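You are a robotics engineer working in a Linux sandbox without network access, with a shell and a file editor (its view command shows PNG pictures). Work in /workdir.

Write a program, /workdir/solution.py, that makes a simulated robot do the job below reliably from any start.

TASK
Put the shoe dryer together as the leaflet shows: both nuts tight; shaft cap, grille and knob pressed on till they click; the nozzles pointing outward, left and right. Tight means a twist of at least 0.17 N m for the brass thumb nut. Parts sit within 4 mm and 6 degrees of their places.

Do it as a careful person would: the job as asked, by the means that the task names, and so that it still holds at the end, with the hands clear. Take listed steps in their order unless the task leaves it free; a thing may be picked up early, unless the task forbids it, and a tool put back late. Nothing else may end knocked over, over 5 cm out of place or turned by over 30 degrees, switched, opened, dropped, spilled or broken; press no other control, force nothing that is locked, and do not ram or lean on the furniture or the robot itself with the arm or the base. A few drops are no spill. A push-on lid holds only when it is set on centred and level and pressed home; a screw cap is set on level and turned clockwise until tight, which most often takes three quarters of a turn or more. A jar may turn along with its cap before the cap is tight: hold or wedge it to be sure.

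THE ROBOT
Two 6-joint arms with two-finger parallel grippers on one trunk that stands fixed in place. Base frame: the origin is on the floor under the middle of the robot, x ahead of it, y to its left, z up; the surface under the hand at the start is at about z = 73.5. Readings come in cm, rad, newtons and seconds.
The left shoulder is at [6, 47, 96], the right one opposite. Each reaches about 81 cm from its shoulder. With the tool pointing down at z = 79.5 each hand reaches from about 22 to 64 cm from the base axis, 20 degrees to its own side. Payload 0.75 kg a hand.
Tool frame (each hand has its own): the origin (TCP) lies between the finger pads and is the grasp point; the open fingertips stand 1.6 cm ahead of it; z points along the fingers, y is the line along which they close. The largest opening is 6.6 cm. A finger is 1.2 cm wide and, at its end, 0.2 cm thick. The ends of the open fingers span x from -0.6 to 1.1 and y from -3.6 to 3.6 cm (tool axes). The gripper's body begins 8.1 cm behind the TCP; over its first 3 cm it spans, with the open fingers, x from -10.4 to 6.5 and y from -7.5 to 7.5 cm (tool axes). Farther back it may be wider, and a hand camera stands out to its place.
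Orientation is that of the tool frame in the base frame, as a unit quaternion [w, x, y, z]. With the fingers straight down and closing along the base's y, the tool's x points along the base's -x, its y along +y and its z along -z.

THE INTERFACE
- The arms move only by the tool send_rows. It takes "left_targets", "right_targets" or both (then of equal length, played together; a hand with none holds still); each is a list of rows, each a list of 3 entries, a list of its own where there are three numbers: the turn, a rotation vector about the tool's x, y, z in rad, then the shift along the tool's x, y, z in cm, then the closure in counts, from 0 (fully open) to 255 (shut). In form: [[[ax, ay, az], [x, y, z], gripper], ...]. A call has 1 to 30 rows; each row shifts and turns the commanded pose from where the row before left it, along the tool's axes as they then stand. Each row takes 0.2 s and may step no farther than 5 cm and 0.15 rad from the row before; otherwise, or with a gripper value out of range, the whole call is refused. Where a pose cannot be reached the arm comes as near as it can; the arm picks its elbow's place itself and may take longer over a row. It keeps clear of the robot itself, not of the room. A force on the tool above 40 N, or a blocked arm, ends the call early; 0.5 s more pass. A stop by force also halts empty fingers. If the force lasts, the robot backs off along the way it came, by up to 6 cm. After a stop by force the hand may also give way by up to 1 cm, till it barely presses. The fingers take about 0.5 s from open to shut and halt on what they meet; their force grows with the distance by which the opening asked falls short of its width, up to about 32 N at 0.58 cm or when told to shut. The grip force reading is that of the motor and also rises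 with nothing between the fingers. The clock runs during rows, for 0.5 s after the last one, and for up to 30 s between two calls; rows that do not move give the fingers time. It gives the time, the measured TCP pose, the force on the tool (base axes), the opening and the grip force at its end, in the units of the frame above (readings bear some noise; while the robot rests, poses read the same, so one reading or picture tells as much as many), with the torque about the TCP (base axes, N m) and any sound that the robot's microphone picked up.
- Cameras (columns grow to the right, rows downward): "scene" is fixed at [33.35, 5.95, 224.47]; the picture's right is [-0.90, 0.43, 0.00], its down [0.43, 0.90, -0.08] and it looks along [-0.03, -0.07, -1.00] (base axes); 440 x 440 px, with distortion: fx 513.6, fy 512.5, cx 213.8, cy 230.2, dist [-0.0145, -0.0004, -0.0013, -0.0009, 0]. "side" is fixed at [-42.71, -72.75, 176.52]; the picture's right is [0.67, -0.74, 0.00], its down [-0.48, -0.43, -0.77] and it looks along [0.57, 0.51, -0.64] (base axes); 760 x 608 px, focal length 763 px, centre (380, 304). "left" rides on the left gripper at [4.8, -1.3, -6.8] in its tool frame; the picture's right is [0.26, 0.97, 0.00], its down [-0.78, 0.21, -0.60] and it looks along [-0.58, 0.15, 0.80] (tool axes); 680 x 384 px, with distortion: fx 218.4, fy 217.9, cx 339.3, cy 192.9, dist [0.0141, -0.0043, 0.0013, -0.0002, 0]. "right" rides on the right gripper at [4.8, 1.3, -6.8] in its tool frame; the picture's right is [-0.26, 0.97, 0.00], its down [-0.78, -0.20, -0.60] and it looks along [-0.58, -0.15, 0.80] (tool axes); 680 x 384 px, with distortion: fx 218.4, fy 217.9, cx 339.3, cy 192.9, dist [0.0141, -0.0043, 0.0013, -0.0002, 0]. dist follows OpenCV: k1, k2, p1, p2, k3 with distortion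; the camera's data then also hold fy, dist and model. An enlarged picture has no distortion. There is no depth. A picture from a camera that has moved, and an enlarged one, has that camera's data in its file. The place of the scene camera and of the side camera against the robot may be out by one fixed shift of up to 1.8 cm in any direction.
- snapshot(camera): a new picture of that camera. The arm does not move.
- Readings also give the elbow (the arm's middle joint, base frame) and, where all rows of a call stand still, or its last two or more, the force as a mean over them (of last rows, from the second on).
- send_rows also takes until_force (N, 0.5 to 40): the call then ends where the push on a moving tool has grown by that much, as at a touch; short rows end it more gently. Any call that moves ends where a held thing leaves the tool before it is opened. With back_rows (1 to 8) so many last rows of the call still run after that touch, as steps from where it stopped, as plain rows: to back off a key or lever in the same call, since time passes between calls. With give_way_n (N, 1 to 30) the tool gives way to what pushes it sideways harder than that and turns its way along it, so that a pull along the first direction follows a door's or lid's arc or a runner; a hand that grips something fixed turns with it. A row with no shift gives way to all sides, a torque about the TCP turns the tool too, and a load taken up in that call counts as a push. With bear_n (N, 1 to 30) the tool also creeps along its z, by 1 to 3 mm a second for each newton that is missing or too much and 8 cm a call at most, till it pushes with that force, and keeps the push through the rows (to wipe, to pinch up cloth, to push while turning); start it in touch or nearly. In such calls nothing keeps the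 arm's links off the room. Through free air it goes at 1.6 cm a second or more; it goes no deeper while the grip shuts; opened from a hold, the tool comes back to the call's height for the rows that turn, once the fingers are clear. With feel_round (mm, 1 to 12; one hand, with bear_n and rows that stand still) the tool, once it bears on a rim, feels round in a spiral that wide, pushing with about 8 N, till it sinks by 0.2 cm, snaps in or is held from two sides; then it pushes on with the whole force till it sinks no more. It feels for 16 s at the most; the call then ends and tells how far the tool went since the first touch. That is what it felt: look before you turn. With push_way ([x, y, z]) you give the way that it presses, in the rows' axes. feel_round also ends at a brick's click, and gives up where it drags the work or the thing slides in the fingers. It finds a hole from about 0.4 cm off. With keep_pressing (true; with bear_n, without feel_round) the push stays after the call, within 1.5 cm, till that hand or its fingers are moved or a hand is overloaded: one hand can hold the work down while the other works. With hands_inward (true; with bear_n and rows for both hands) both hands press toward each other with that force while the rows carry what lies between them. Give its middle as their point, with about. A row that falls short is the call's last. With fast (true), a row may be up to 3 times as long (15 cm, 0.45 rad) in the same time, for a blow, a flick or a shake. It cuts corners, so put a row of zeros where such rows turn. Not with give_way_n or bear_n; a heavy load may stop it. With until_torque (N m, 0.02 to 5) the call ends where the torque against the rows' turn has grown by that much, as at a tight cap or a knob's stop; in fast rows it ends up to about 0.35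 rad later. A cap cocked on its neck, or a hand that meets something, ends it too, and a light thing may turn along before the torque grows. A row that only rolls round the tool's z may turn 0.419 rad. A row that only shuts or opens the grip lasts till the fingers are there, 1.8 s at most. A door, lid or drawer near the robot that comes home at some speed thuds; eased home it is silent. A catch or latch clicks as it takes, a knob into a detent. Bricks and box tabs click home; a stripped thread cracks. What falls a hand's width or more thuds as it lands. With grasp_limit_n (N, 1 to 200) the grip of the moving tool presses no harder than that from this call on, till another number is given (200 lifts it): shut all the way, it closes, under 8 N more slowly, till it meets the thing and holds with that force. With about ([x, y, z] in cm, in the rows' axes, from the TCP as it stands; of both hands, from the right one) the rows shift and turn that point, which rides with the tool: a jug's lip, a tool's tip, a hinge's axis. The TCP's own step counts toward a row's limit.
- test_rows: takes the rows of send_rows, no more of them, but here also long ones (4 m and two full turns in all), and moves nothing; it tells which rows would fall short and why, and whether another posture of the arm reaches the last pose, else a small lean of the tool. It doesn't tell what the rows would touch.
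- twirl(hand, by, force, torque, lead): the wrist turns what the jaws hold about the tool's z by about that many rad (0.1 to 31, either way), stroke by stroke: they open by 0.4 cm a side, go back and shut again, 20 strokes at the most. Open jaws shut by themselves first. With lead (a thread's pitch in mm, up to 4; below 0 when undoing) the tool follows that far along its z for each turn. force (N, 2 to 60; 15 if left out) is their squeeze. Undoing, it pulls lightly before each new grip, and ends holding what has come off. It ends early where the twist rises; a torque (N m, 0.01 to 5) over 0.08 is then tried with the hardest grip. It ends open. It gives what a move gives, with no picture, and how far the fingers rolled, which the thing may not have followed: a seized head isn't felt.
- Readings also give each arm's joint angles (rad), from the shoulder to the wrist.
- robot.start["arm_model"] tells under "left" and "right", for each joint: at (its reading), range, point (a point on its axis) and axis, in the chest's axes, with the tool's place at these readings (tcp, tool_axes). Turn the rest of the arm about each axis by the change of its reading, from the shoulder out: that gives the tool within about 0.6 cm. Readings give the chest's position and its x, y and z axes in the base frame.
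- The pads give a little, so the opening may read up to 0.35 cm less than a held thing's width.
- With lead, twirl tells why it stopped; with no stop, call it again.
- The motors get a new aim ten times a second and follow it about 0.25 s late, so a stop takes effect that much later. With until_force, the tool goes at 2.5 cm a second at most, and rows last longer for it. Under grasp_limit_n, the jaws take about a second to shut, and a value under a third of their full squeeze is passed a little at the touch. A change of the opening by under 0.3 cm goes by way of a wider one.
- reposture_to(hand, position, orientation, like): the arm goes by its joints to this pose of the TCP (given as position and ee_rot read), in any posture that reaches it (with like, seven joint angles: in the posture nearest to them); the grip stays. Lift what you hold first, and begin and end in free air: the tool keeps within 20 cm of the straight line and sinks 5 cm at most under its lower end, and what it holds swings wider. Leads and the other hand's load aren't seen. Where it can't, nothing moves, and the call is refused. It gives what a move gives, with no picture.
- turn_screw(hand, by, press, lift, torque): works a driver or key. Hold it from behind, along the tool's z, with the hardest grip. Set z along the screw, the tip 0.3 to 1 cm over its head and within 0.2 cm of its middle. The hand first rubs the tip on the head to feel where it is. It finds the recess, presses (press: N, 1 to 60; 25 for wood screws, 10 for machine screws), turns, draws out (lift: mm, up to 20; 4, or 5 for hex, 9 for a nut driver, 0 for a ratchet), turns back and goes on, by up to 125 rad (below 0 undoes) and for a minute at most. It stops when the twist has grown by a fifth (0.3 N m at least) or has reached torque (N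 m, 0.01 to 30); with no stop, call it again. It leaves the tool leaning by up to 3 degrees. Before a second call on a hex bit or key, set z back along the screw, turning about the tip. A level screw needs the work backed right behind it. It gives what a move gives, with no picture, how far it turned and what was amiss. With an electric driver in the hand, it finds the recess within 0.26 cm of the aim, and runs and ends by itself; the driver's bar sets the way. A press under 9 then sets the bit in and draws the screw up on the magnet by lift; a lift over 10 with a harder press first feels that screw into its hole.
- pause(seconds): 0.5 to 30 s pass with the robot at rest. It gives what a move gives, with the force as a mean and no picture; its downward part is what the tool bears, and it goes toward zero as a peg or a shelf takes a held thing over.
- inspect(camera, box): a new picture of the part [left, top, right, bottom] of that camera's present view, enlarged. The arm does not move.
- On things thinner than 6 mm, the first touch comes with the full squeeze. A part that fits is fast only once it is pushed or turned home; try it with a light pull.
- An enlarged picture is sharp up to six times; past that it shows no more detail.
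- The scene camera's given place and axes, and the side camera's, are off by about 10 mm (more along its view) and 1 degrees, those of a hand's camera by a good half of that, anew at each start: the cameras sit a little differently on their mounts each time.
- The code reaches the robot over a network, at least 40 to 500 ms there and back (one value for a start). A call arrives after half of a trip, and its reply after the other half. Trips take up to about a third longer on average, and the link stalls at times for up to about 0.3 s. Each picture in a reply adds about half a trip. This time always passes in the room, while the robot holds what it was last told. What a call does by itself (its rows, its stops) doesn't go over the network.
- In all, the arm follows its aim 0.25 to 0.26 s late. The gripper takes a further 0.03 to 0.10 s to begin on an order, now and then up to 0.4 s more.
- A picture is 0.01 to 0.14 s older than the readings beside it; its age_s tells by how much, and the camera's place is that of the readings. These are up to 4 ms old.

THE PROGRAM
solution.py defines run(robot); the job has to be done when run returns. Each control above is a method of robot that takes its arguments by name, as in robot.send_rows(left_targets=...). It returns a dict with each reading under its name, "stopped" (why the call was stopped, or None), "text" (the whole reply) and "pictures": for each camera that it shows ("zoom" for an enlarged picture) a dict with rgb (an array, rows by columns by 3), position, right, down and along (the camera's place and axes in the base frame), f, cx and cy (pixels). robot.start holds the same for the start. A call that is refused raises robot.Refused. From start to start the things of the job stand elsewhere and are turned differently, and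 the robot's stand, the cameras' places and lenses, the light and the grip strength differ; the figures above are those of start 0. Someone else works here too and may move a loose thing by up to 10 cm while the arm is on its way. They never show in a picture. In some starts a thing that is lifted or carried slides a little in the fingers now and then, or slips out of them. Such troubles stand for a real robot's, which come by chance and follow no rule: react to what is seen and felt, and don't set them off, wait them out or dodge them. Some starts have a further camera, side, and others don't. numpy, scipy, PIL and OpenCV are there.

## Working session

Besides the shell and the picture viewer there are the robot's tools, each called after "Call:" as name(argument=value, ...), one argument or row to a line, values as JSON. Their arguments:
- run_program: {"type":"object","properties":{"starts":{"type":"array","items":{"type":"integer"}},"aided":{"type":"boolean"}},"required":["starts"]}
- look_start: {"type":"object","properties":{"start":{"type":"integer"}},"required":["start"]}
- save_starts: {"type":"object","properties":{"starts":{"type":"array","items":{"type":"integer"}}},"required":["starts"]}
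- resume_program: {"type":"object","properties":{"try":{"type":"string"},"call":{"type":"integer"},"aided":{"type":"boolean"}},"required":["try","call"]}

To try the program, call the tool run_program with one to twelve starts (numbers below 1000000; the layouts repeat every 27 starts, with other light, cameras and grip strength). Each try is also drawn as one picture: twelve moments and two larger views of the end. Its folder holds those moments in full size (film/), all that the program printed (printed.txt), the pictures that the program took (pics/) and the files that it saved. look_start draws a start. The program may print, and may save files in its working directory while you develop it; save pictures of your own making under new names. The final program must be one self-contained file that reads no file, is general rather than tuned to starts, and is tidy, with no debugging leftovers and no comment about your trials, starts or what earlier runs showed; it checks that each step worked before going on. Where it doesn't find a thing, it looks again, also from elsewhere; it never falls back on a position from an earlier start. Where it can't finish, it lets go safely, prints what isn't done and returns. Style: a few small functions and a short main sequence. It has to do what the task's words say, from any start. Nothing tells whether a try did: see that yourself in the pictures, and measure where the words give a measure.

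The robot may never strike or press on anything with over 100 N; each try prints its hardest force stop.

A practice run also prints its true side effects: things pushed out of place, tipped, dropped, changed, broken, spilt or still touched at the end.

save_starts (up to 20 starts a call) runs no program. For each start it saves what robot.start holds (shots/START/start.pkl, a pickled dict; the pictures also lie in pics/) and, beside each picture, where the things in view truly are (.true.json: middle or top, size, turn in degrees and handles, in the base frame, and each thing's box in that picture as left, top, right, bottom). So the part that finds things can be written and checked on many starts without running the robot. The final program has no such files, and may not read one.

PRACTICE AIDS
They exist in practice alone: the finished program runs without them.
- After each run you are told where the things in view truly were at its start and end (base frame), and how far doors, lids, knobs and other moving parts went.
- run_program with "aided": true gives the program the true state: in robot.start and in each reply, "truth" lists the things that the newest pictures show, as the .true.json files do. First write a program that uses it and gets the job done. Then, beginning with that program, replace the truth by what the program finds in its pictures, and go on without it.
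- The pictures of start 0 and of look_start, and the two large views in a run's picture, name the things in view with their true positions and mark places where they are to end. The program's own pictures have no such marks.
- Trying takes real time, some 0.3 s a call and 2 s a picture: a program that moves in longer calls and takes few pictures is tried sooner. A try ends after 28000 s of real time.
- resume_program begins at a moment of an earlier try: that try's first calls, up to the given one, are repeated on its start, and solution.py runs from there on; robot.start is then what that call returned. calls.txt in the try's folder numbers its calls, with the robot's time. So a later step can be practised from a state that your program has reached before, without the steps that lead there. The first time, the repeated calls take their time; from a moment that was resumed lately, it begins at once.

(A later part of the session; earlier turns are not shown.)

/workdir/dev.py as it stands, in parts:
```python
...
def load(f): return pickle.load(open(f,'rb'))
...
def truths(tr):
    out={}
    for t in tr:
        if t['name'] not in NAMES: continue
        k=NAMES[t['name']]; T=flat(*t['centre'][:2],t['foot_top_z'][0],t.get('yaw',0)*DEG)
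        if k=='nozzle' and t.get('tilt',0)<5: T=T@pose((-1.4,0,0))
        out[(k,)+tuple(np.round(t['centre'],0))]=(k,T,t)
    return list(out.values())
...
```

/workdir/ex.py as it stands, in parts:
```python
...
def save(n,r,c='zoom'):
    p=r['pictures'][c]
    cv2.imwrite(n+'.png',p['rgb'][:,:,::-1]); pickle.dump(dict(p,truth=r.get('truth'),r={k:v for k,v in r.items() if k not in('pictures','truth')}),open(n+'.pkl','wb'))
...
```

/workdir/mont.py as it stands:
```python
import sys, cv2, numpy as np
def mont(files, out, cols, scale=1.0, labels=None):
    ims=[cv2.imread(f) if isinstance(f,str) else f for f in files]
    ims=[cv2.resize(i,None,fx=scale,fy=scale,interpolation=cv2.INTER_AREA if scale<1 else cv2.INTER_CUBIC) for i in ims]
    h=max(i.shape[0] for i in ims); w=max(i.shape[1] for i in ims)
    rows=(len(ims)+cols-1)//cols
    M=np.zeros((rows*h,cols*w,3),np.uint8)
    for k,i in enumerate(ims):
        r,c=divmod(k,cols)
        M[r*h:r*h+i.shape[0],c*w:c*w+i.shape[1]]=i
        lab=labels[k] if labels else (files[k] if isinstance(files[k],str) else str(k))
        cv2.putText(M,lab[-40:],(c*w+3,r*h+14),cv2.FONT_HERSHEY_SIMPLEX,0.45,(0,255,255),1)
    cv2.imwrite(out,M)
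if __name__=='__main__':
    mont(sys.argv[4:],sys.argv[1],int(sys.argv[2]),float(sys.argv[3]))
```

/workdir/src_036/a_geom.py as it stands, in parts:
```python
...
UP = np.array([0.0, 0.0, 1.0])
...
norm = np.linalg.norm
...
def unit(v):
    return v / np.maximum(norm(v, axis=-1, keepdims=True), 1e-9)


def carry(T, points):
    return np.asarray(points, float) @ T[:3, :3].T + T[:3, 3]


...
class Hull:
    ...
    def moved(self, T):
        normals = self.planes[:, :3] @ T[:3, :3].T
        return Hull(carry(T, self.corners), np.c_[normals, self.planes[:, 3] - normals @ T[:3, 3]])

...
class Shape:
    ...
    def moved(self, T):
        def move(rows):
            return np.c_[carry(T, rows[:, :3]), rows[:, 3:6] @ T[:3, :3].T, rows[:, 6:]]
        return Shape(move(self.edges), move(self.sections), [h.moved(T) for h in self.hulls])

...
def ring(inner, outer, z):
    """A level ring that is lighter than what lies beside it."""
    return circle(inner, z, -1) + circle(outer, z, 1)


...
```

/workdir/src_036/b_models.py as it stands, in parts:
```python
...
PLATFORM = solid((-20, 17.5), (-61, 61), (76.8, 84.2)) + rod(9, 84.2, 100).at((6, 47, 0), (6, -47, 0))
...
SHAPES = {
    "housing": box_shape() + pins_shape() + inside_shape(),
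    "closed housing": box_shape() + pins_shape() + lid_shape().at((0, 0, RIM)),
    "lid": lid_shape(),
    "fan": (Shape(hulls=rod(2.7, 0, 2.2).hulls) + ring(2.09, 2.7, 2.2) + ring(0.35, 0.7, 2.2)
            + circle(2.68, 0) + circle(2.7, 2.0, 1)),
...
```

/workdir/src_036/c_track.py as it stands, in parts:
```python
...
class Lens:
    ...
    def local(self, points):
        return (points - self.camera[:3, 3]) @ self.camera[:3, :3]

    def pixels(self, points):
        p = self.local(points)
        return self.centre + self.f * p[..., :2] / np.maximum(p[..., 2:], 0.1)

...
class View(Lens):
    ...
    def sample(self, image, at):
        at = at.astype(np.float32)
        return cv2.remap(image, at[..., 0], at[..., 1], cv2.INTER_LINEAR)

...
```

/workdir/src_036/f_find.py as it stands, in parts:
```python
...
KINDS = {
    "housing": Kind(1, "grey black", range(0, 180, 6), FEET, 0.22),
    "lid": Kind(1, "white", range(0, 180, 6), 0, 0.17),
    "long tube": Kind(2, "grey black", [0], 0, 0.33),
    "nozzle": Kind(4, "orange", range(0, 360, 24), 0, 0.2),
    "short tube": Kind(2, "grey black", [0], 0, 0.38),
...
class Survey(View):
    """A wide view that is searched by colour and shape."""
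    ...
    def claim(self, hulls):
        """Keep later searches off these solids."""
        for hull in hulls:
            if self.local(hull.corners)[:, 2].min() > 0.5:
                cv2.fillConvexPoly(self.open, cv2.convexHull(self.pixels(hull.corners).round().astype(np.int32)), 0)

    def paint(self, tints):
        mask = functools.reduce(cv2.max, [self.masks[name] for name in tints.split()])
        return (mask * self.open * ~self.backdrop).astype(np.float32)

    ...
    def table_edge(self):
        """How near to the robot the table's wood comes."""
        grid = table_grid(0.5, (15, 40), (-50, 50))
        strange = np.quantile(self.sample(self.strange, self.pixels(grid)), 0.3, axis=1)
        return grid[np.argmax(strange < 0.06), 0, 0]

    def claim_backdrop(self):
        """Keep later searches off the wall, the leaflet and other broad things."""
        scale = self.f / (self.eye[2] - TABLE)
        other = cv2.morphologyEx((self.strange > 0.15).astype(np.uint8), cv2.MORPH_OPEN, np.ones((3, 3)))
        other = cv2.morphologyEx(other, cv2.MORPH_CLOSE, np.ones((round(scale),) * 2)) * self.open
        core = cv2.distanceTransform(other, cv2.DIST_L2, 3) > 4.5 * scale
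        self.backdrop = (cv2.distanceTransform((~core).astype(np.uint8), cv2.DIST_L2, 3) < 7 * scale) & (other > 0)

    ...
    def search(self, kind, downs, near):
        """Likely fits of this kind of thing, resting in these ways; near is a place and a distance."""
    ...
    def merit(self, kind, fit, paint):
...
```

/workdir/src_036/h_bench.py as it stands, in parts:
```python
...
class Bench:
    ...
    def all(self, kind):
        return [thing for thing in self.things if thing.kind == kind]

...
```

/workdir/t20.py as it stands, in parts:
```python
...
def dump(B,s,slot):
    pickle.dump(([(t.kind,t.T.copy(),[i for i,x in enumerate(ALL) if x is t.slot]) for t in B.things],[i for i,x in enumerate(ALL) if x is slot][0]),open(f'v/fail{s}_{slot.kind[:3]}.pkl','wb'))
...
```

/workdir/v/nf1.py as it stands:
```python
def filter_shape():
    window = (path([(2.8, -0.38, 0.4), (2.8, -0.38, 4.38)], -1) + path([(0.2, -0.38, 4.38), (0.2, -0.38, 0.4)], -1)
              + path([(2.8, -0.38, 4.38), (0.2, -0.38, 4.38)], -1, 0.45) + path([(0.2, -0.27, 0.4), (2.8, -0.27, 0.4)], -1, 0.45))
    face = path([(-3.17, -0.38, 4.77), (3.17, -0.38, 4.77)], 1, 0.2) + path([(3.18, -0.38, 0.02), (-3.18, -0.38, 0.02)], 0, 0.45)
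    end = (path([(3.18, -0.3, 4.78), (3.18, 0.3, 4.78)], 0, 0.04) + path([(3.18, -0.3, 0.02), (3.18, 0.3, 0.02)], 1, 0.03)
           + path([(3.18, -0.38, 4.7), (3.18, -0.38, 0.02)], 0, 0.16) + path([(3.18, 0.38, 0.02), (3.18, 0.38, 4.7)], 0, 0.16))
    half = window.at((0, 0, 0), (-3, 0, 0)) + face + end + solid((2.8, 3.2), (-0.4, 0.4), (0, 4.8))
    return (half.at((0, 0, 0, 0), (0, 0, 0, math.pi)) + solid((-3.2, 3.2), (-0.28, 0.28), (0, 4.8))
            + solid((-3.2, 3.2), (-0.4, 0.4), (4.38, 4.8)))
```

View /workdir/runs/036_start217/film.png

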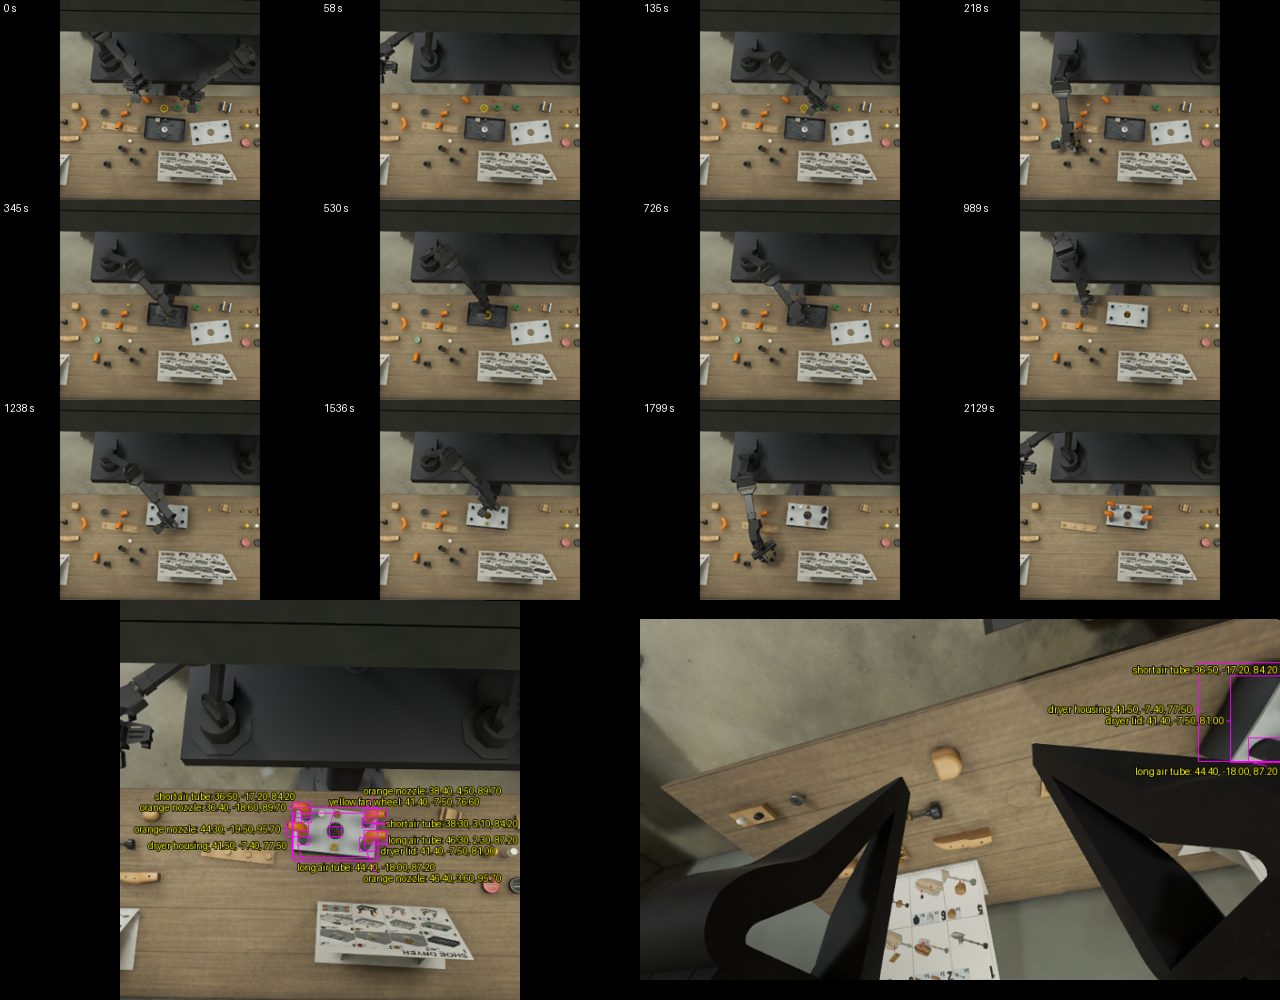

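```bash
cd /workdir && grep -n "found knob\|found nut\|found cap\|found grille" runs/036_start217/log.txt; sed -n 1085,1097p runs/036_start217/log.txt; python - <<'E'
import glob,re,numpy as np,collections
D=collections.defaultdict(list)
for d in sorted(glob.glob('runs/03[2346]_start*')):
    L=open(d+'/log.txt').read().split('SITE')[0]
    s=int(d.split('start')[1])
    for k,m,p in re.findall(r'found (\w+(?: tube)?) (\S+) \[([^\]]*)\]',L):
        p=list(map(float,p.split())); D[k].append((s%27,s,float(m),round(p[0]),round(p[1])))
for k in ('knob','nut','cap','grille'):
    print(k,' '.join('L%d/%d:%.2f(%d,%d)'%x for x in sorted(D[k]) if k=='knob' or abs(x[4])>46 or x[2]<.5))
for k in D:
    a=np.array(D[k]); print(k,'x',a[:,3].min(),a[:,3].max(),'y',a[:,4].min(),a[:,4].max(),'merit',a[:,2].min())
E
```

```text
36:  found grille 0.64 [ 39.3  -50.62  73.5 ] 1.0
37:  found nut 0.76 [32.53  6.31 73.5 ] 1.0
38:  found nut 0.73 [ 33.51 -34.47  73.5 ] 1.0
39:  found knob 0.67 [47.18 54.17 73.5 ] 1.0
40:  found cap 0.66 [29.8  -2.64 73.5 ] 1.0
1094:  found knob 0.6 [ 58.5 -32.1  73.5] 1.0
MOVE knob left True 4.1 [47.2  54.39 75.76] [-0.05 -0.5  -0.87] [ 36.29 -12.15  80.1 ]
  travel right [ 24. -66. 106.] risk 1.0 30
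  travel left [47.37 56.03 79.61] risk 0.6 16
  track knob 0.33 124 0.33 [ 0.74 -2.53  1.56] [-72.24  67.37  72.2 ]
     [o230] c1026
Trouble: the knob is not where it was
  travel left [ 24.  66. 106.] risk 0.6 17
  housing 0.61 840 [ 0.1  -0.02 -0.  ] [-0.    0.03  0.07]
     [o231] c1036
  found knob 0.6 [ 58.5 -32.1  73.5] 1.0
     [o232] c1036
MOVE knob right True 3.5 [ 57.9  -31.83  75.5 ] [ 0.24 -0.11 -0.97] [ 36.29 -12.15  80.1 ]
  travel right [ 57.17 -31.5   79.51] risk 0.9 26
knob L0/81:0.39(29,-14) L0/81:0.39(29,-13) L1/163:0.68(59,-32) L1/217:0.67(47,54) L2/83:0.67(23,0) L3/84:0.65(44,-42) L3/165:0.69(44,-42) L3/219:0.64(44,-43) L4/166:0.59(28,-52) L5/86:0.69(34,-10) L5/86:0.69(34,-10) L5/194:0.62(34,-10) L6/87:0.60(27,-33) L7/88:0.62(33,-33) L8/170:0.62(39,-33) L9/171:0.65(35,-15) L9/225:0.69(35,-15) L10/91:0.74(62,-8) L10/91:0.74(62,-8) L11/173:0.71(66,-28) L12/93:0.65(37,-50) L13/94:0.63(65,-25) L13/229:0.73(65,-25) L14/95:0.68(65,-35) L14/230:0.51(65,-36) L15/96:0.66(36,-42) L16/97:0.60(32,-17) L16/232:0.68(32,-17) L17/98:0.61(31,-27) L17/98:0.61(31,-27) L18/99:0.53(41,-37) L18/99:0.53(41,-37) L18/99:0.53(41,-37) L19/181:0.70(25,0) L19/235:0.76(25,0) L20/182:0.62(59,-34) L20/182:0.62(59,-34) L21/156:0.72(62,-25) L22/103:0.62(62,-33) L22/103:0.62(63,-33) L22/103:0.62(63,-33) L23/158:0.72(56,-6) L24/159:0.56(40,-37) L24/186:0.57(39,-37) L25/106:0.72(42,-47) L25/241:0.66(42,-47) L26/188:0.65(68,-27) L26/242:0.63(68,-27)
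nut L22/103:0.70(26,-47) L22/103:0.71(26,-47) L22/103:0.71(26,-47)
cap 
grille L1/163:0.63(40,-51) L1/217:0.64(39,-51) L4/166:0.61(51,-54) L15/96:0.41(33,-32) L24/159:0.66(36,-52) L24/186:0.62(36,-52)
housing x 39.0 60.0 y -10.0 12.0 merit 0.34
lid x 43.0 60.0 y 17.0 45.0 merit 0.51
long tube x 21.0 73.0 y -62.0 0.0 merit 0.39
nozzle x 28.0 72.0 y -65.0 -10.0 merit 0.37
short tube x 25.0 78.0 y -50.0 4.0 merit 0.44
filter x 24.0 47.0 y 22.0 47.0 merit 0.44
pot x 22.0 61.0 y -21.0 57.0 merit 0.32
fan x 20.0 62.0 y -10.0 25.0 merit 0.75
grille x 24.0 67.0 y -54.0 14.0 merit 0.41
nut x 23.0 63.0 y -47.0 32.0 merit 0.59
knob x 23.0 68.0 y -52.0 54.0 merit 0.39
cap x 20.0 63.0 y -21.0 24.0 merit 0.58
rack x 38.0 57.0 y -44.0 -18.0 merit 0.31
```

```bash
cd /workdir && rm -f v/a.png; grep -n "\[o" runs/036_start217/log.txt | sed -n 1,8p; python - <<'E'
import re
from PIL import Image
L=open('/workdir/runs/036_start217/log.txt').read().splitlines()
n=[re.search(r'o(\d+)',l)[1] for l in L[1085:1091] if '[o' in l]
m=[re.search(r'\[o(\d+)',l)[1] for l in L[:44] if '[o' in l][-1]
a=Image.open(f'/workdir/runs/036_start217/o/{m}.jpg'); b=Image.open(f'/workdir/runs/036_start217/o/{n[0]}.jpg')
a=a.crop((200,600,1320,1150)); print(a.size,b.size)
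c=Image.new('RGB',(1120,550+b.height)); c.paste(a,(0,0)); c.paste(b,(0,550)); c.save('/workdir/v/a.png')
E
```

```text
8:     [o000] c19
11:     [o001] c21
15:     [o002] c24
18:     [o003] c26
21:     [o004] c36
42:     [o005] c36
48:     [o006] c39
50:     [o007] c41
(1120, 550) (680, 385)
```

View /workdir/v/a.png

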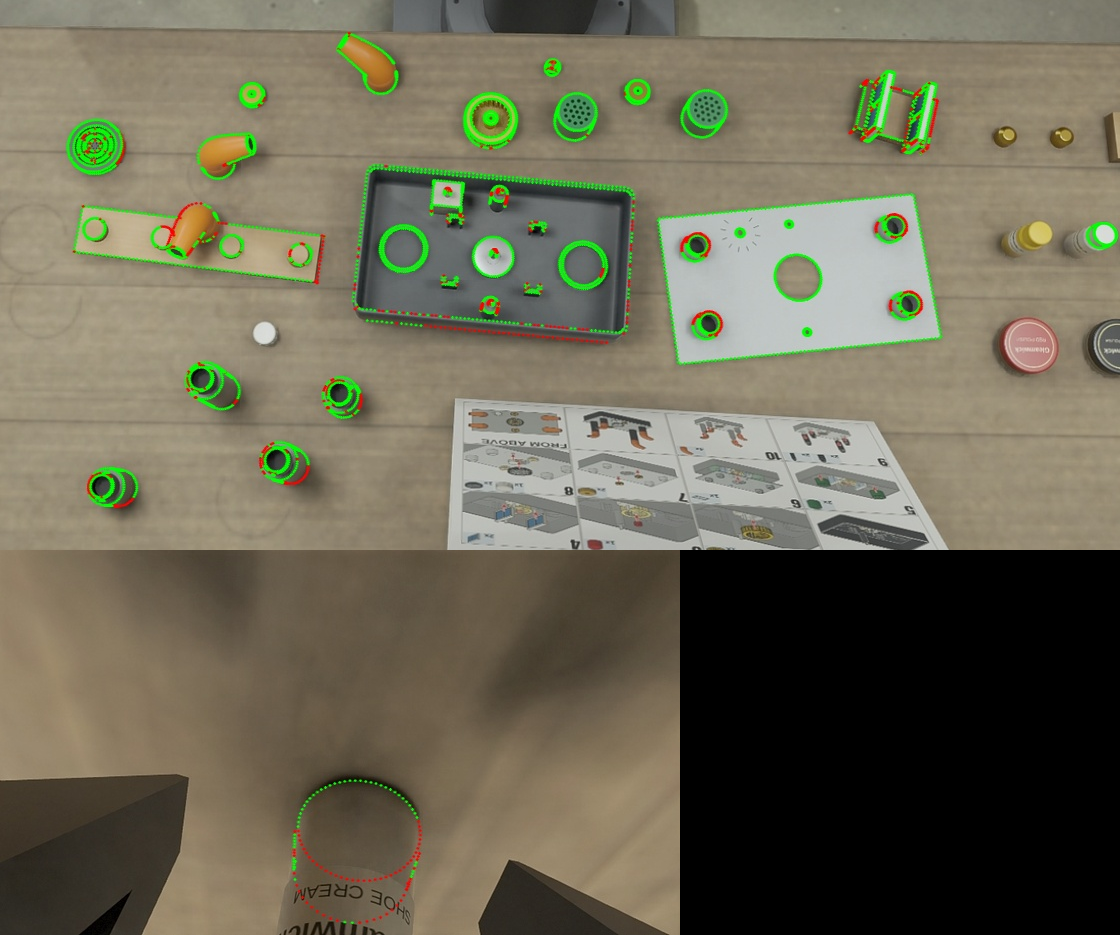

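```bash
cd /workdir && cat t53.py; cat t65.py; sed -n 1,200p exp/common.py; nproc; ls runs/*/over0.pkl | wc -l
```

```text
from dev import *
import io,contextlib
seen=set()
for f in sorted(glob.glob('runs/*/over0.pkl'))[::-1]:
    s=f.split('start')[1].split('/')[0]
    if s in seen or len(sys.argv)>1 and s not in sys.argv[1:]: continue
    seen.add(s); d=load(f); tr=truths(d['truth']); buf=io.StringIO(); th=[]; t0=time.time()
    if not tr: continue
    with contextlib.redirect_stdout(buf):
        V=Survey(d['pic'],d['camera'],PLATFORM.hulls); V.edge=V.table_edge()
        for kind in list(KINDS)[:5]:
            th+=[Thing(kind,T) for T in V.take(kind,KINDS[kind].count)]
            if kind=='lid': V.claim_backdrop()
    bad=[(k,t['centre']) for k,T,t in tr if 'tube' in k and min([norm((x.middle()-t['centre'])[:2]) for x in th if x.kind==k],default=9)>1.2]
    print(s,round(time.time()-t0),bad,buf.getvalue() if bad else '',flush=True)
from dev import *
import io,contextlib
old=SHAPES['filter']; exec(open('v/nf1.py').read()); new=filter_shape()
for f in sorted(glob.glob('runs/03[2-4]*/over0.pkl')):
    d=load(f); tr=[np.array(t['centre']) for t in d['truth'] if t['name']=='blue filter']; out=[]
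    for shape in old,new:
        SHAPES['filter']=shape; v=Survey(d['pic'],d['camera'],PLATFORM.hulls); v.edge=v.table_edge()
        v.claim([h.moved(T) for k,T,t in truths(d['truth']) if k in('housing','lid') for h in SHAPES['closed housing' if k=='housing' else k].hulls]); v.claim_backdrop()
        s=io.StringIO()
        with contextlib.redirect_stdout(s): Ts=v.take('filter',3)
        out.append(' '.join('%s/%.1f'%(m,min([norm((T[:3,3]-c)[:2]) for c in tr],default=-1)) for m,T in zip(re.findall(r'filter (\S+)',s.getvalue()),Ts)))
    print(f[5:-10].ljust(14),out[0].ljust(30),'|',out[1])


import pickle,sys,os
np.set_printoptions(precision=2,suppress=True,linewidth=200)
SHOWN=[0]; CALLS=[0]; TRUTH={}; AUDITS=[0]
NAMES={'dryer housing':'housing','dryer lid':'lid','yellow fan wheel':'fan','red shaft cap':'cap','blue filter':'filter','green charcoal pot':'pot','long air tube':'long tube','short air tube':'short tube','orange nozzle':'nozzle'}
def audit(cell,view):
    n=cell.robot.n; tr={(t['name'],)+tuple(np.round(t['centre'])):t for k in range(n-9,n+1) for t in TRUTH.get(k,[])}
    for t in tr.values():
        k=NAMES.get(t['name']); c=np.array(t['centre'])
        if k:
            d=min([norm((x.middle()-c)[:2]) for x in cell.bench.all(k)],default=99)
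            if d>(1.2 if k!='nozzle' else 1.8 if t.get('tilt',0)<5 else 3.5): print('  AUDIT',k,c,t.get('tilt',0),round(d,1))
    if AUDITS[0]<3: pickle.dump(dict(pic=view.dump,camera=view.camera,truth=list(tr.values()),start={k:v for k,v in cell.robot.start.items() if k!='pictures'}),open('over%d.pkl'%AUDITS[0],'wb'))
    AUDITS[0]+=1; show(view,*[(t.shape,t.T) for t in cell.bench.things])
def show(view,*fits):
    im=(255*(view.rgb[:,:,::-1]/255.)**0.7).astype('u1').copy()
    for shape,T in fits:
        rows=view.visible(shape,T,3000)
        if len(rows):
            _,at,n=view.project(rows,T); d,s=view.nearest_edges(at,n,rows[:,6],3)
            for a,dd,ss in zip(at,d,s): cv2.circle(im,tuple(np.round(a*4).astype(int)),3,(0,255,0) if abs(dd)<1.5 and ss>.25 else (0,0,255),-1,cv2.LINE_AA,2)
    os.makedirs('o',exist_ok=True); cv2.imwrite('o/%03d.jpg'%SHOWN[0],im); print('     [o%03d] c%d'%(SHOWN[0],CALLS[0])); SHOWN[0]+=1
class Counted:
    def __init__(s,robot,n=0): s.r,s.n,s.start,s.Refused=robot,n,robot.start,robot.Refused
    def __getattr__(s,k):
        f=getattr(s.r,k)
        def g(**kw):
            s.n+=1; CALLS[0]=s.n; r=f(**kw); s.last=r
            for t in r.get('truth',[]): TRUTH.setdefault(s.n,[]).append(t)
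            for l in r['text'].splitlines():
                if any(w in l.lower() for w in('sound','click','heard','thud','short','crack')): print('    TEXT',s.n,l[:300])
            return r
        return g
def save(cell,tag):
    b=cell.bench; slots=[s for v in SLOTS.values() for s in v]
    st=dict(n=cell.robot.n,start=cell.robot.start,cal=(cell.calibration.state,cell.calibration.cover),busy=cell.busy,ground=b.ground,table=b.table,
      things=[(t.kind,t.T,[i for i,s in enumerate(slots) if s is t.slot]) for t in b.things],
      stiction={s:a.stiction for s,a in cell.arms.items()},arms={s:(a.lag,a.closure,b.things.index(a.load) if a.load else None,a.held,a.reply) for s,a in cell.arms.items()})
    import gzip; pickle.dump(st,gzip.open(f'st_{tag}.pkl','wb',1)); print('== saved',tag,'call',cell.robot.n,flush=True)
def restore(robot,f):
    import gzip; st=pickle.load(gzip.open(f)); robot=Counted(robot,st['n']); robot.start=st['start']; cell=Cell(robot); b=cell.bench; slots=[s for v in SLOTS.values() for s in v]
    cell.calibration.state,cell.calibration.cover=st['cal']; cell.busy,b.ground,b.table=st['busy'],st['ground'],st['table']
    for k,T,i in st['things']: b.things.append(Thing(k,T)); b.things[-1].slot=slots[i[0]] if i else None
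    for s,(lag,cl,ld,held,reply) in st['arms'].items():
        a=cell.arms[s]; a.lag,a.closure,a.load,a.held=lag,cl,None if ld is None else b.things[ld],held; a.note(reply)
        if 'stiction' in st: a.stiction=st['stiction'][s]
    return cell
def logged(f):
    def run(robot):
        sys.stdout=open('log.txt','w',buffering=1)
        try: f(robot)
        except Exception:
            import traceback; traceback.print_exc(file=sys.stdout)
        finally: sys.stdout.close(); sys.stdout=sys.__stdout__
    return run
def brief(r): return ' | '.join(l for l in r['text'].splitlines() if not any(l.startswith(w) for w in('left_pos','right_pos','left_ee','right_ee','chest','left_joint','right_joint','left_elbow','right_elbow','left_mean','right_mean','left_grasp','right_grasp')))
START=int(os.getcwd().split('start')[-1]) if 'start' in os.getcwd() else -1
2
80
```

```bash
cd /workdir && cat src/c_track.py
```

```text
# ---------------------------------------------------------------- fitting shapes to pictures

PAD = 48


class Lens:
    """A pinhole camera at a pose."""

    def __init__(self, picture, camera):
        self.f, self.centre = picture["f"], np.array([picture["cx"], picture["cy"]])
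        self.size, self.camera, self.eye = np.array(picture["rgb"].shape[1::-1]), camera, camera[:3, 3]

    def local(self, points):
        return (points - self.camera[:3, 3]) @ self.camera[:3, :3]

    def pixels(self, points):
        p = self.local(points)
        return self.centre + self.f * p[..., :2] / np.maximum(p[..., 2:], 0.1)

    def inside(self, points, margin=3):
        at = self.pixels(points)
        return ((at > margin) & (at < self.size - 1 - margin)).all(-1) & (self.local(points)[..., 2] > 2)

    def on_level(self, pixels, z):
        """Where the rays of these pixels meet the height z."""
        flat_rays = (np.asarray(pixels, float) - self.centre) / self.f
        rays = flat_rays @ self.camera[:3, :2].T + self.camera[:3, 2]
        return self.camera[:3, 3] + rays * (z - self.camera[2, 3]) / np.minimum(rays[..., 2:], -0.05)


class View(Lens):
    """An undistorted picture, its camera's pose and the solids that block it."""

    def __init__(self, picture, camera, blockers=()):
        super().__init__(picture, camera)
        self.rgb, self.blockers, self.maps = np.ascontiguousarray(picture["rgb"]), list(blockers), {}
        light = cv2.GaussianBlur(np.log(self.rgb.astype(np.float32) + 20), (0, 0), 0.9)
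        gx, gy = (cv2.Sobel(light, -1, a, 1 - a, scale=1 / 8) for a in (1, 0))
        mean = np.full((1, 3), 1 / 3)
        self.tensor = cv2.merge([cv2.transform(g, mean) for g in (gx * gx, gx * gy, gy * gy)])
        self.slope = cv2.merge([cv2.transform(g, mean) for g in (gx, gy)])
        self.faint = max(0.018, 3.0 * math.sqrt(np.median(self.tensor[::4, ::4, 0])))

    def free(self, points):
        seen = self.inside(points)
        if seen.any():
            aim = unit(points[seen].mean(0) - self.eye)
            spread = math.acos(min(1, (unit(points[seen] - self.eye) @ aim).min()))
            for hull in self.blockers:
                way = hull.middle - self.eye
                far = math.sqrt(way @ way)
                if far < hull.radius or math.acos(min(1, way @ aim / far)) < spread + math.asin(hull.radius / far):
                    seen[seen] = ~hull.hides(points[seen], self.eye)
        return seen

    def visible(self, shape, T, most=1200):
        """The contour samples of the shape at T (in its own frame) that this view shows."""
        eye = carry(inv(T), self.camera[:3, 3])
        rows = shape.contours(eye)
        rows = rows[self.free(carry(T, rows[:, :3]))]
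        rows = rows[abs((unit(rows[:, :3] - eye) * rows[:, 3:6]).sum(1)) < 0.996]
        rows = rows[np.linspace(0, len(rows) - 1, min(len(rows), most)).astype(int)]
        for hull in shape.hulls:
            rows = rows[~hull.hides(rows[:, :3], eye)]
        return rows

    def project(self, rows, T):
        points = carry(T, rows[:, :3])
        at = self.pixels(points)
        along = unit(self.pixels(points + 0.01 * rows[:, 3:6] @ T[:3, :3].T) - at)
        return points, at, np.c_[-along[:, 1], along[:, 0]]

    def sample(self, image, at):
        at = at.astype(np.float32)
        return cv2.remap(image, at[..., 0], at[..., 1], cv2.INTER_LINEAR)

    def contrast(self, tensor, nx, ny):
        """Edge contrast across the normal (nx, ny), less that along it."""
        across = nx * nx * tensor[..., 0] + 2 * nx * ny * tensor[..., 1] + ny * ny * tensor[..., 2]
        along = tensor[..., 0] + tensor[..., 2] - across
        return np.sqrt(np.maximum(across - 3 * along, 0))

    def nearest_edges(self, at, normals, shades, reach):
        """Per sample: the signed distance to the likeliest edge, and its strength."""
        steps = np.arange(-reach - 1, reach + 2)
        spots = at[:, None] + steps[:, None] * normals[:, None]
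        along = 1.5 * np.c_[normals[:, 1], -normals[:, 0]][:, None]
        tensor = sum(self.sample(self.tensor, spots + k * along) for k in (-1, 0, 1)) / 3
        c = self.contrast(tensor, normals[:, :1], normals[:, 1:])
        left, mid, right = c[:, :-2], c[:, 1:-1], c[:, 2:]
        rise = (self.sample(self.slope, spots[:, 1:-1]) * normals[:, None]).sum(2) * shades[:, None]
        strength = (mid / (mid + 0.5 * self.faint)) ** 2 * ((mid > left) & (mid >= right) & (rise <= 0))
        best = np.arange(len(at)), (strength * np.exp(-(steps[1:-1] / (1.3 * reach)) ** 2)).argmax(1)
        fine = 0.5 * (left - right)[best] / np.minimum((left - 2 * mid + right)[best], -1e-9)
        return steps[1:-1][best[1]] + np.clip(fine, -0.5, 0.5), strength[best]

    def edge_maps(self, cell):
        """Coarse, padded maps of edge strength for eight directions."""
        if cell not in self.maps:
            maps = []
            for a in np.arange(8) * math.pi / 8:
                c = self.contrast(self.tensor, math.cos(a), math.sin(a))
                c = cv2.dilate(c * c / (c * c + 2 * self.faint ** 2), np.ones((cell + 1, cell + 1)))
                maps.append(np.pad(cv2.GaussianBlur(c[cell // 2::cell, cell // 2::cell], (0, 0), 0.6), PAD))
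            self.maps[cell] = maps
        return self.maps[cell]

    def best_shifts(self, shape, T, reach, count, paint=None):
        """Scores and poses, shifted across the view by up to reach cm, where the edges
        match best; with a paint mask, also where the body lies on that paint."""
        rows = self.visible(shape, T, 160)
        if len(rows) < 12:
            return []
        points, at, normals = self.project(rows, T)
        scale = self.f / self.local(points)[:, 2].mean()
        cell = int(np.clip(math.sqrt(reach * scale) / 2, 2, 8))
        n = min(math.ceil(reach * scale / cell), PAD - 2)
        maps, bins = self.edge_maps(cell), direction_bins(normals)
        corners = (at // cell).astype(int) + PAD - n
        score = sum(maps[b][v:v + 2 * n + 1, u:u + 2 * n + 1] for b, (u, v) in zip(bins, corners)) / len(at)
        if paint is not None:
            grid = cell * np.stack(np.meshgrid(*[np.arange(-n, n + 1)] * 2), -1).reshape(-1, 2)
            body = self.sample(paint, self.pixels(carry(T, shape.body))[:, None] + grid)
            score *= body.mean(0).reshape(score.shape) ** 0.5
        peaks = np.argwhere(score == cv2.dilate(score, np.ones((5, 5))))
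        peaks = peaks[np.argsort(-score[tuple(peaks.T)])[:count]]
        middle = points.mean(0)
        aims = middle + (peaks[:, ::-1] - n) @ self.camera[:3, :2].T * cell / scale
        return [(score[tuple(p)], pose(self.eye, between(middle - self.eye, aim - self.eye)) @ pose(-self.eye) @ T)
                for p, aim in zip(peaks, aims)]

    def best_slides(self, shape, T, reach):
        """Scores and poses, slid on the table by up to reach cm and turned, where the edges match best."""
        rows, maps, found = self.visible(shape, T, 120), np.array(self.edge_maps(6)), []
        steps = np.arange(-reach, reach + 0.1, 0.4)
        shifts = np.stack(np.meshgrid(steps, steps, [0]), -1).reshape(-1, 3)
        for yaw in np.arange(-2.5 * reach, 2.5 * reach + 1, 2.5) * DEG if len(rows) > 12 else []:
            S = T @ flat(0, 0, 0, yaw)
            points, _, normals = self.project(rows, S)
            at = np.clip(self.pixels(points + shifts[:, None]) // 6, -1, self.size // 6 + 1).astype(int) + PAD
            score = maps[direction_bins(normals), at[..., 1], at[..., 0]].mean(1)
            found += [(score[k], shifted(S, shifts[k])) for k in np.argsort(-score)[:12]]
        return found


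def direction_bins(normals):
    return np.round(np.arctan2(normals[:, 1], normals[:, 0]) * 8 / math.pi).astype(int) % 8


def distinct(guesses, count):
    """The best of these scored poses, without near repeats."""
    kept = []
    for score, T in sorted(guesses, key=lambda guess: -guess[0]):
        if len(kept) < count and all(norm(T[:3, 3] - S[:3, 3]) > 0.6 or norm(T[:3, :3] - S[:3, :3]) > 0.3 for _, S in kept):
            kept.append((score, T))
    return kept


class Fit:
    """A fitted pose, the share of its edges that were found, and its covariance about the middle."""

    def __init__(self, T, score=0.0, count=0, cover=np.eye(6) * 99, middle=(0, 0, 0)):
        self.T, self.score, self.count, self.cover, self.middle = T, score, count, cover, middle
        self.spread = np.sqrt(np.diag(cover))


def doubt(shift, tilt, axes=np.eye(3)):
    """Information matrix for a pose known to shift (cm) and tilt (degrees) along axes."""
    sigma = np.r_[np.broadcast_to(shift, 3), np.broadcast_to(tilt, 3) * DEG]
    frame = np.kron(np.eye(2), axes)
    return frame @ np.diag(sigma ** -2.0) @ frame.T


def edge_equations(view, rows, T, pivot, reach):
    points, at, normals = view.project(rows, T)
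    miss, strength = view.nearest_edges(at, normals, rows[:, 6], reach)
    p = view.local(points)
    pull = np.c_[normals, -(normals * p[:, :2]).sum(1) / p[:, 2]] * (view.f / p[:, 2:]) @ view.camera[:3, :3].T
    return np.c_[pull, cross(points - pivot, pull)], miss, strength, view.f / p[:, 2]


def refine(shape, views, T, prior, information, reaches=(9, 6, 4, 3, 2, 2)):
    """Move T till the shape's edges lie on those of the views."""
    middle = shape.middle
    for k, reach in enumerate(reaches):
        if k % 2 == 0:
            seen = [(v, rows) for v in views for rows in [v.visible(shape, T)] if len(rows) > 5]
        if not seen:
            return Fit(T)
        pivot = carry(T, middle)
        parts = [edge_equations(v, rows, T, pivot, reach) for v, rows in seen]
        J, miss, strength, scale = (np.concatenate(p) for p in zip(*parts))
        noise = np.hypot(0.6, 0.012 * scale)
        drift, step = offset(T, prior, middle), np.zeros(6)
        for width in (0.6 * reach, 0.35 * reach, 0.2 * reach):
            weight = strength / (1 + ((miss - J @ step) / np.hypot(width, noise)) ** 2) ** 2
            weight *= 0.15 / (noise ** 2 + 0.01 * reach ** 2)
            H = J.T @ (J * weight[:, None]) + information
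            step = np.linalg.solve(H, J.T @ (weight * miss) - information @ drift)
        T = nudged(T, step, pivot)
    score = np.mean(strength * np.exp(-0.5 * ((miss - J @ step) / (1.6 * noise)) ** 2))
    return Fit(T, score, len(miss), inv(H), middle)


def locate(shape, views, prior, information, reach=0.0, tries=3):
    """The best fit within about reach cm of the prior pose."""
    starts = [prior] + ([T for _, T in views[0].best_shifts(shape, prior, reach, tries)] if reach else [])
    fits = [refine(shape, views, T, prior, information) for T in starts]
    most = max(f.count for f in fits)
    return max(fits, key=lambda f: f.score * min(1, f.count / (0.6 * most + 1)))
```

```bash
cd /workdir && cat > t70.py <<'E'
from dev import *
import io,contextlib
cv2.setNumThreads(1)
def apron(v,kind,T):
    sh=SHAPES[kind]; mid=carry(T,sh.middle); c=v.pixels(mid); pts=cv2.convexHull(v.pixels(carry(T,sh.corners)).astype('f4'))[:,0]
    sc=v.f/v.local(mid)[2]; ring=pts+unit(pts-c)*sc*0.6
    s=v.sample(v.strange,ring[None])[0]; o=v.sample(v.open,ring[None])[0]
    return [float(((s>t)*o).mean()) for t in (.09,.13,.18)]
out=[]
for f in sorted(glob.glob('runs/*/over0.pkl'))[int(sys.argv[1])::2]:
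    d=load(f); tr=truths(d['truth']); s=int(f.split('start')[1].split('/')[0])
    if not tr: continue
    v=Survey(d['pic'],d['camera'],PLATFORM.hulls); v.edge=v.table_edge()
    v.claim([h.moved(T) for k,T,t in tr if k in('housing','lid') for h in SHAPES['closed housing' if k=='housing' else k].hulls]); v.claim_backdrop()
    H=[h.moved(T) for k,T,t in tr if k in('long tube','short tube','nozzle','filter') for h in SHAPES[k].hulls]; v.claim(H); v.blockers+=H
    for kind in 'pot','fan','grille','nut','knob','cap':
        fits=v.search(kind,[-UP],None); paint=v.paint(KINDS[kind].tints)
        c=sorted([(v.merit(kind,x,paint)*(1-.002*abs(x.T[1,3])),x) for x in fits],key=lambda a:-a[0]); kept=[]
        for m,x in c:
            if m>KINDS[kind].least-.05 and all(norm(x.T[:3,3]-y.T[:3,3])>2 for _,y in kept): kept.append((m,x))
        for r,(m,x) in enumerate(kept): out.append((f,s,kind,r,m,x.T[0,3],x.T[1,3],apron(v,kind,x.T)))
        for m,x in kept[:KINDS[kind].count]:
            if m>KINDS[kind].least: v.claim([h.moved(x.T) for h in SHAPES[kind].hulls])
pickle.dump(out,open(f'v/t70_{sys.argv[1]}.pkl','wb'))
E
time (OMP_NUM_THREADS=1 python t70.py 0 & OMP_NUM_THREADS=1 python t70.py 1; wait)
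python - <<'E'
import pickle,numpy as np
o=sum((pickle.load(open(f'/workdir/v/t70_{i}.pkl','rb')) for i in(0,1)),[])
N=dict(pot=2,fan=1,grille=1,nut=2,knob=1,cap=1)
for k in N:
    top=[x for x in o if x[2]==k and x[3]<N[k]]; rest=[x for x in o if x[2]==k and x[3]>=N[k]]
    print('==',k,len(top),'apron q',np.quantile([x[7] for x in top],[.5,.9,.97,1],axis=0).round(2).tolist())
    f=lambda x:'%d:%.2f(%d,%d)%s'%(x[1],x[4],x[5],x[6],'/'.join('%d'%(100*a) for a in x[7]))
    print(' odd top:',' '.join(f(x) for x in top if x[7][1]>.12 or x[4]<.45))
    print(' rivals:',len(rest),' '.join(f(x) for x in sorted(rest,key=lambda x:-x[4])[:24]))
E
```

```text
== pot 158 apron q [[0.0, 0.0, 0.0], [0.0, 0.0, 0.0], [0.25, 0.22, 0.11], [0.5, 0.5, 0.28]]
 odd top: 27:0.26(26,18)50/50/27 46:0.44(21,49)0/0/0 29:0.37(23,18)6/0/0 36:0.41(23,-11)0/0/0 43:0.39(43,56)0/0/0 43:0.35(36,-3)0/0/0 52:0.35(38,-20)0/0/0 57:0.42(37,22)0/0/0 57:0.37(29,26)0/0/0 65:0.42(32,24)0/0/0 65:0.38(32,14)0/0/0 156:0.43(38,17)0/0/0 156:0.38(30,27)0/0/0 159:0.37(43,35)0/0/0 84:0.41(29,25)0/0/0 87:0.41(28,2)0/0/0 98:0.34(28,33)0/0/0 103:0.59(31,14)27/22/11 103:0.40(35,7)0/0/0 86:0.43(38,17)0/0/0 86:0.42(34,43)0/0/0 91:0.39(34,-6)0/0/0 98:0.34(28,33)0/0/0 103:0.59(31,14)27/22/11 103:0.41(35,7)0/0/0 165:0.35(30,26)0/0/0 173:0.41(32,24)0/0/0 182:0.32(31,18)25/25/25 189:0.40(34,23)0/0/0 189:0.39(25,21)0/0/0 103:0.59(31,14)27/22/11 103:0.39(35,7)0/0/0 229:0.32(25,55)0/0/0 241:0.40(38,-21)0/0/0 53:0.42(30,27)0/0/0 31:0.69(29,20)22/16/11 38:0.40(32,14)0/0/0 41:0.39(31,8)0/0/0 49:0.41(31,14)0/0/0 61:0.39(34,32)0/0/0 61:0.38(27,26)0/0/0 67:0.38(25,55)0/0/0 67:0.37(27,29)0/0/0 78:0.40(43,35)0/0/0 158:0.38(31,-3)0/0/0 158:0.33(36,47)0/0/0 86:0.43(38,17)0/0/0 86:0.42(34,43)0/0/0 91:0.39(34,-6)0/0/0 106:0.37(38,-20)0/0/0 106:0.34(46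,16)0/0/0 83:0.45(23,18)0/0/0 88:0.45(27,27)0/0/0 88:0.44(34,32)0/0/0 97:0.34(43,57)0/0/0 97:0.34(36,-3)0/0/0 186:0.37(43,35)0/0/0 208:0.34(22,50)0/0/0 182:0.32(31,18)25/25/25 230:0.44(32,8)0/0/0 235:0.41(22,50)0/0/0 242:0.41(30,27)0/0/0
 rivals: 69 103:0.38(43,59)83/83/83 103:0.38(43,59)83/83/83 103:0.38(43,59)83/83/83 103:0.37(43,53)50/50/50 103:0.37(43,53)50/50/50 103:0.37(43,53)55/55/55 96:0.34(19,-64)37/31/31 103:0.32(32,18)33/27/27 103:0.32(32,18)33/27/27 103:0.32(32,18)33/27/27 195:0.30(63,-63)18/18/18 194:0.29(37,15)27/27/22 194:0.29(37,15)27/27/22 86:0.29(48,65)12/12/6 40:0.29(24,57)25/25/25 99:0.29(23,0)56/56/56 99:0.29(23,0)56/56/56 99:0.29(23,0)56/56/56 103:0.29(36,10)11/11/11 93:0.29(23,3)75/75/62 103:0.29(36,9)11/11/11 103:0.29(36,10)11/11/11 232:0.29(43,60)27/27/27 86:0.29(48,65)12/12/6
== fan 78 apron q [[0.0, 0.0, 0.0], [0.0, 0.0, 0.0], [0.06, 0.04, 0.0], [0.12, 0.12, 0.12]]
 odd top: 181:0.79(22,19)12/12/12 208:0.79(22,19)12/12/12
 rivals: 0 
== grille 79 apron q [[0.0, 0.0, 0.0], [0.0, 0.0, 0.0], [0.06, 0.0, 0.0], [0.12, 0.0, 0.0]]
 odd top: 96:0.41(33,-31)0/0/0
 rivals: 18 225:0.38(53,59)0/0/0 189:0.38(52,59)0/0/0 88:0.37(53,65)6/0/0 219:0.37(57,63)0/0/0 65:0.36(57,54)0/0/0 99:0.36(56,63)0/0/0 99:0.36(56,63)0/0/0 38:0.35(57,54)0/0/0 99:0.35(56,63)0/0/0 103:0.34(53,50)27/22/16 103:0.34(53,50)27/22/16 61:0.34(53,64)0/0/0 103:0.34(53,50)33/22/16 86:0.34(58,59)0/0/0 41:0.34(57,53)0/0/0 86:0.34(58,59)0/0/0 84:0.33(57,63)0/0/0 156:0.33(58,59)0/0/0
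== nut 156 apron q [[0.0, 0.0, 0.0], [0.0, 0.0, 0.0], [0.08, 0.04, 0.04], [1.0, 1.0, 0.17]]
 odd top: 98:0.74(55,-6)18/12/12 98:0.74(55,-6)12/12/12 182:0.70(31,-27)12/12/12 31:0.44(26,-23)100/100/16 182:0.70(31,-27)12/12/12
 rivals: 0 
== knob 79 apron q [[0.0, 0.0, 0.0], [0.25, 0.2, 0.04], [0.81, 0.77, 0.33], [1.0, 1.0, 1.0]]
 odd top: 27:0.40(44,53)0/0/0 81:0.39(28,-13)0/0/0 91:0.74(61,-7)31/25/25 95:0.57(65,-35)25/18/18 31:0.53(27,-52)100/93/0 41:0.51(48,55)43/43/37 61:0.61(44,64)25/25/18 81:0.39(28,-13)0/0/0 91:0.74(61,-7)31/25/25 99:0.31(20,0)100/100/100 99:0.31(20,0)100/100/100 217:0.67(47,54)12/12/0 230:0.43(65,-35)25/25/18
 rivals: 88 189:0.63(44,58)31/18/18 61:0.61(32,-33)0/0/0 38:0.61(48,55)37/31/31 86:0.61(49,59)25/18/18 86:0.61(49,59)25/18/18 55:0.61(49,53)18/18/18 217:0.60(58,-31)0/0/0 156:0.59(49,59)25/18/0 225:0.59(44,61)31/31/18 91:0.59(49,63)18/12/0 91:0.59(49,64)18/12/0 87:0.58(45,63)18/12/0 34:0.57(41,64)12/12/0 65:0.56(47,55)31/31/12 173:0.55(49,53)18/18/12 186:0.55(49,53)25/18/12 88:0.55(43,66)37/31/25 188:0.54(50,63)18/12/0 196:0.54(41,63)6/0/0 170:0.50(49,58)25/25/18 41:0.46(65,-35)31/31/31 242:0.46(48,61)0/0/0 103:0.45(45,58)62/56/56 103:0.45(45,58)62/56/56
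== cap 78 apron q [[0.0, 0.0, 0.0], [0.0, 0.0, 0.0], [0.0, 0.0, 0.0], [0.19, 0.19, 0.19]]
 odd top: 181:0.78(20,-5)18/18/18 208:0.79(20,-5)18/18/18
 rivals: 0 
real	0m41.799s
user	1m19.135s
sys	0m1.134s
```

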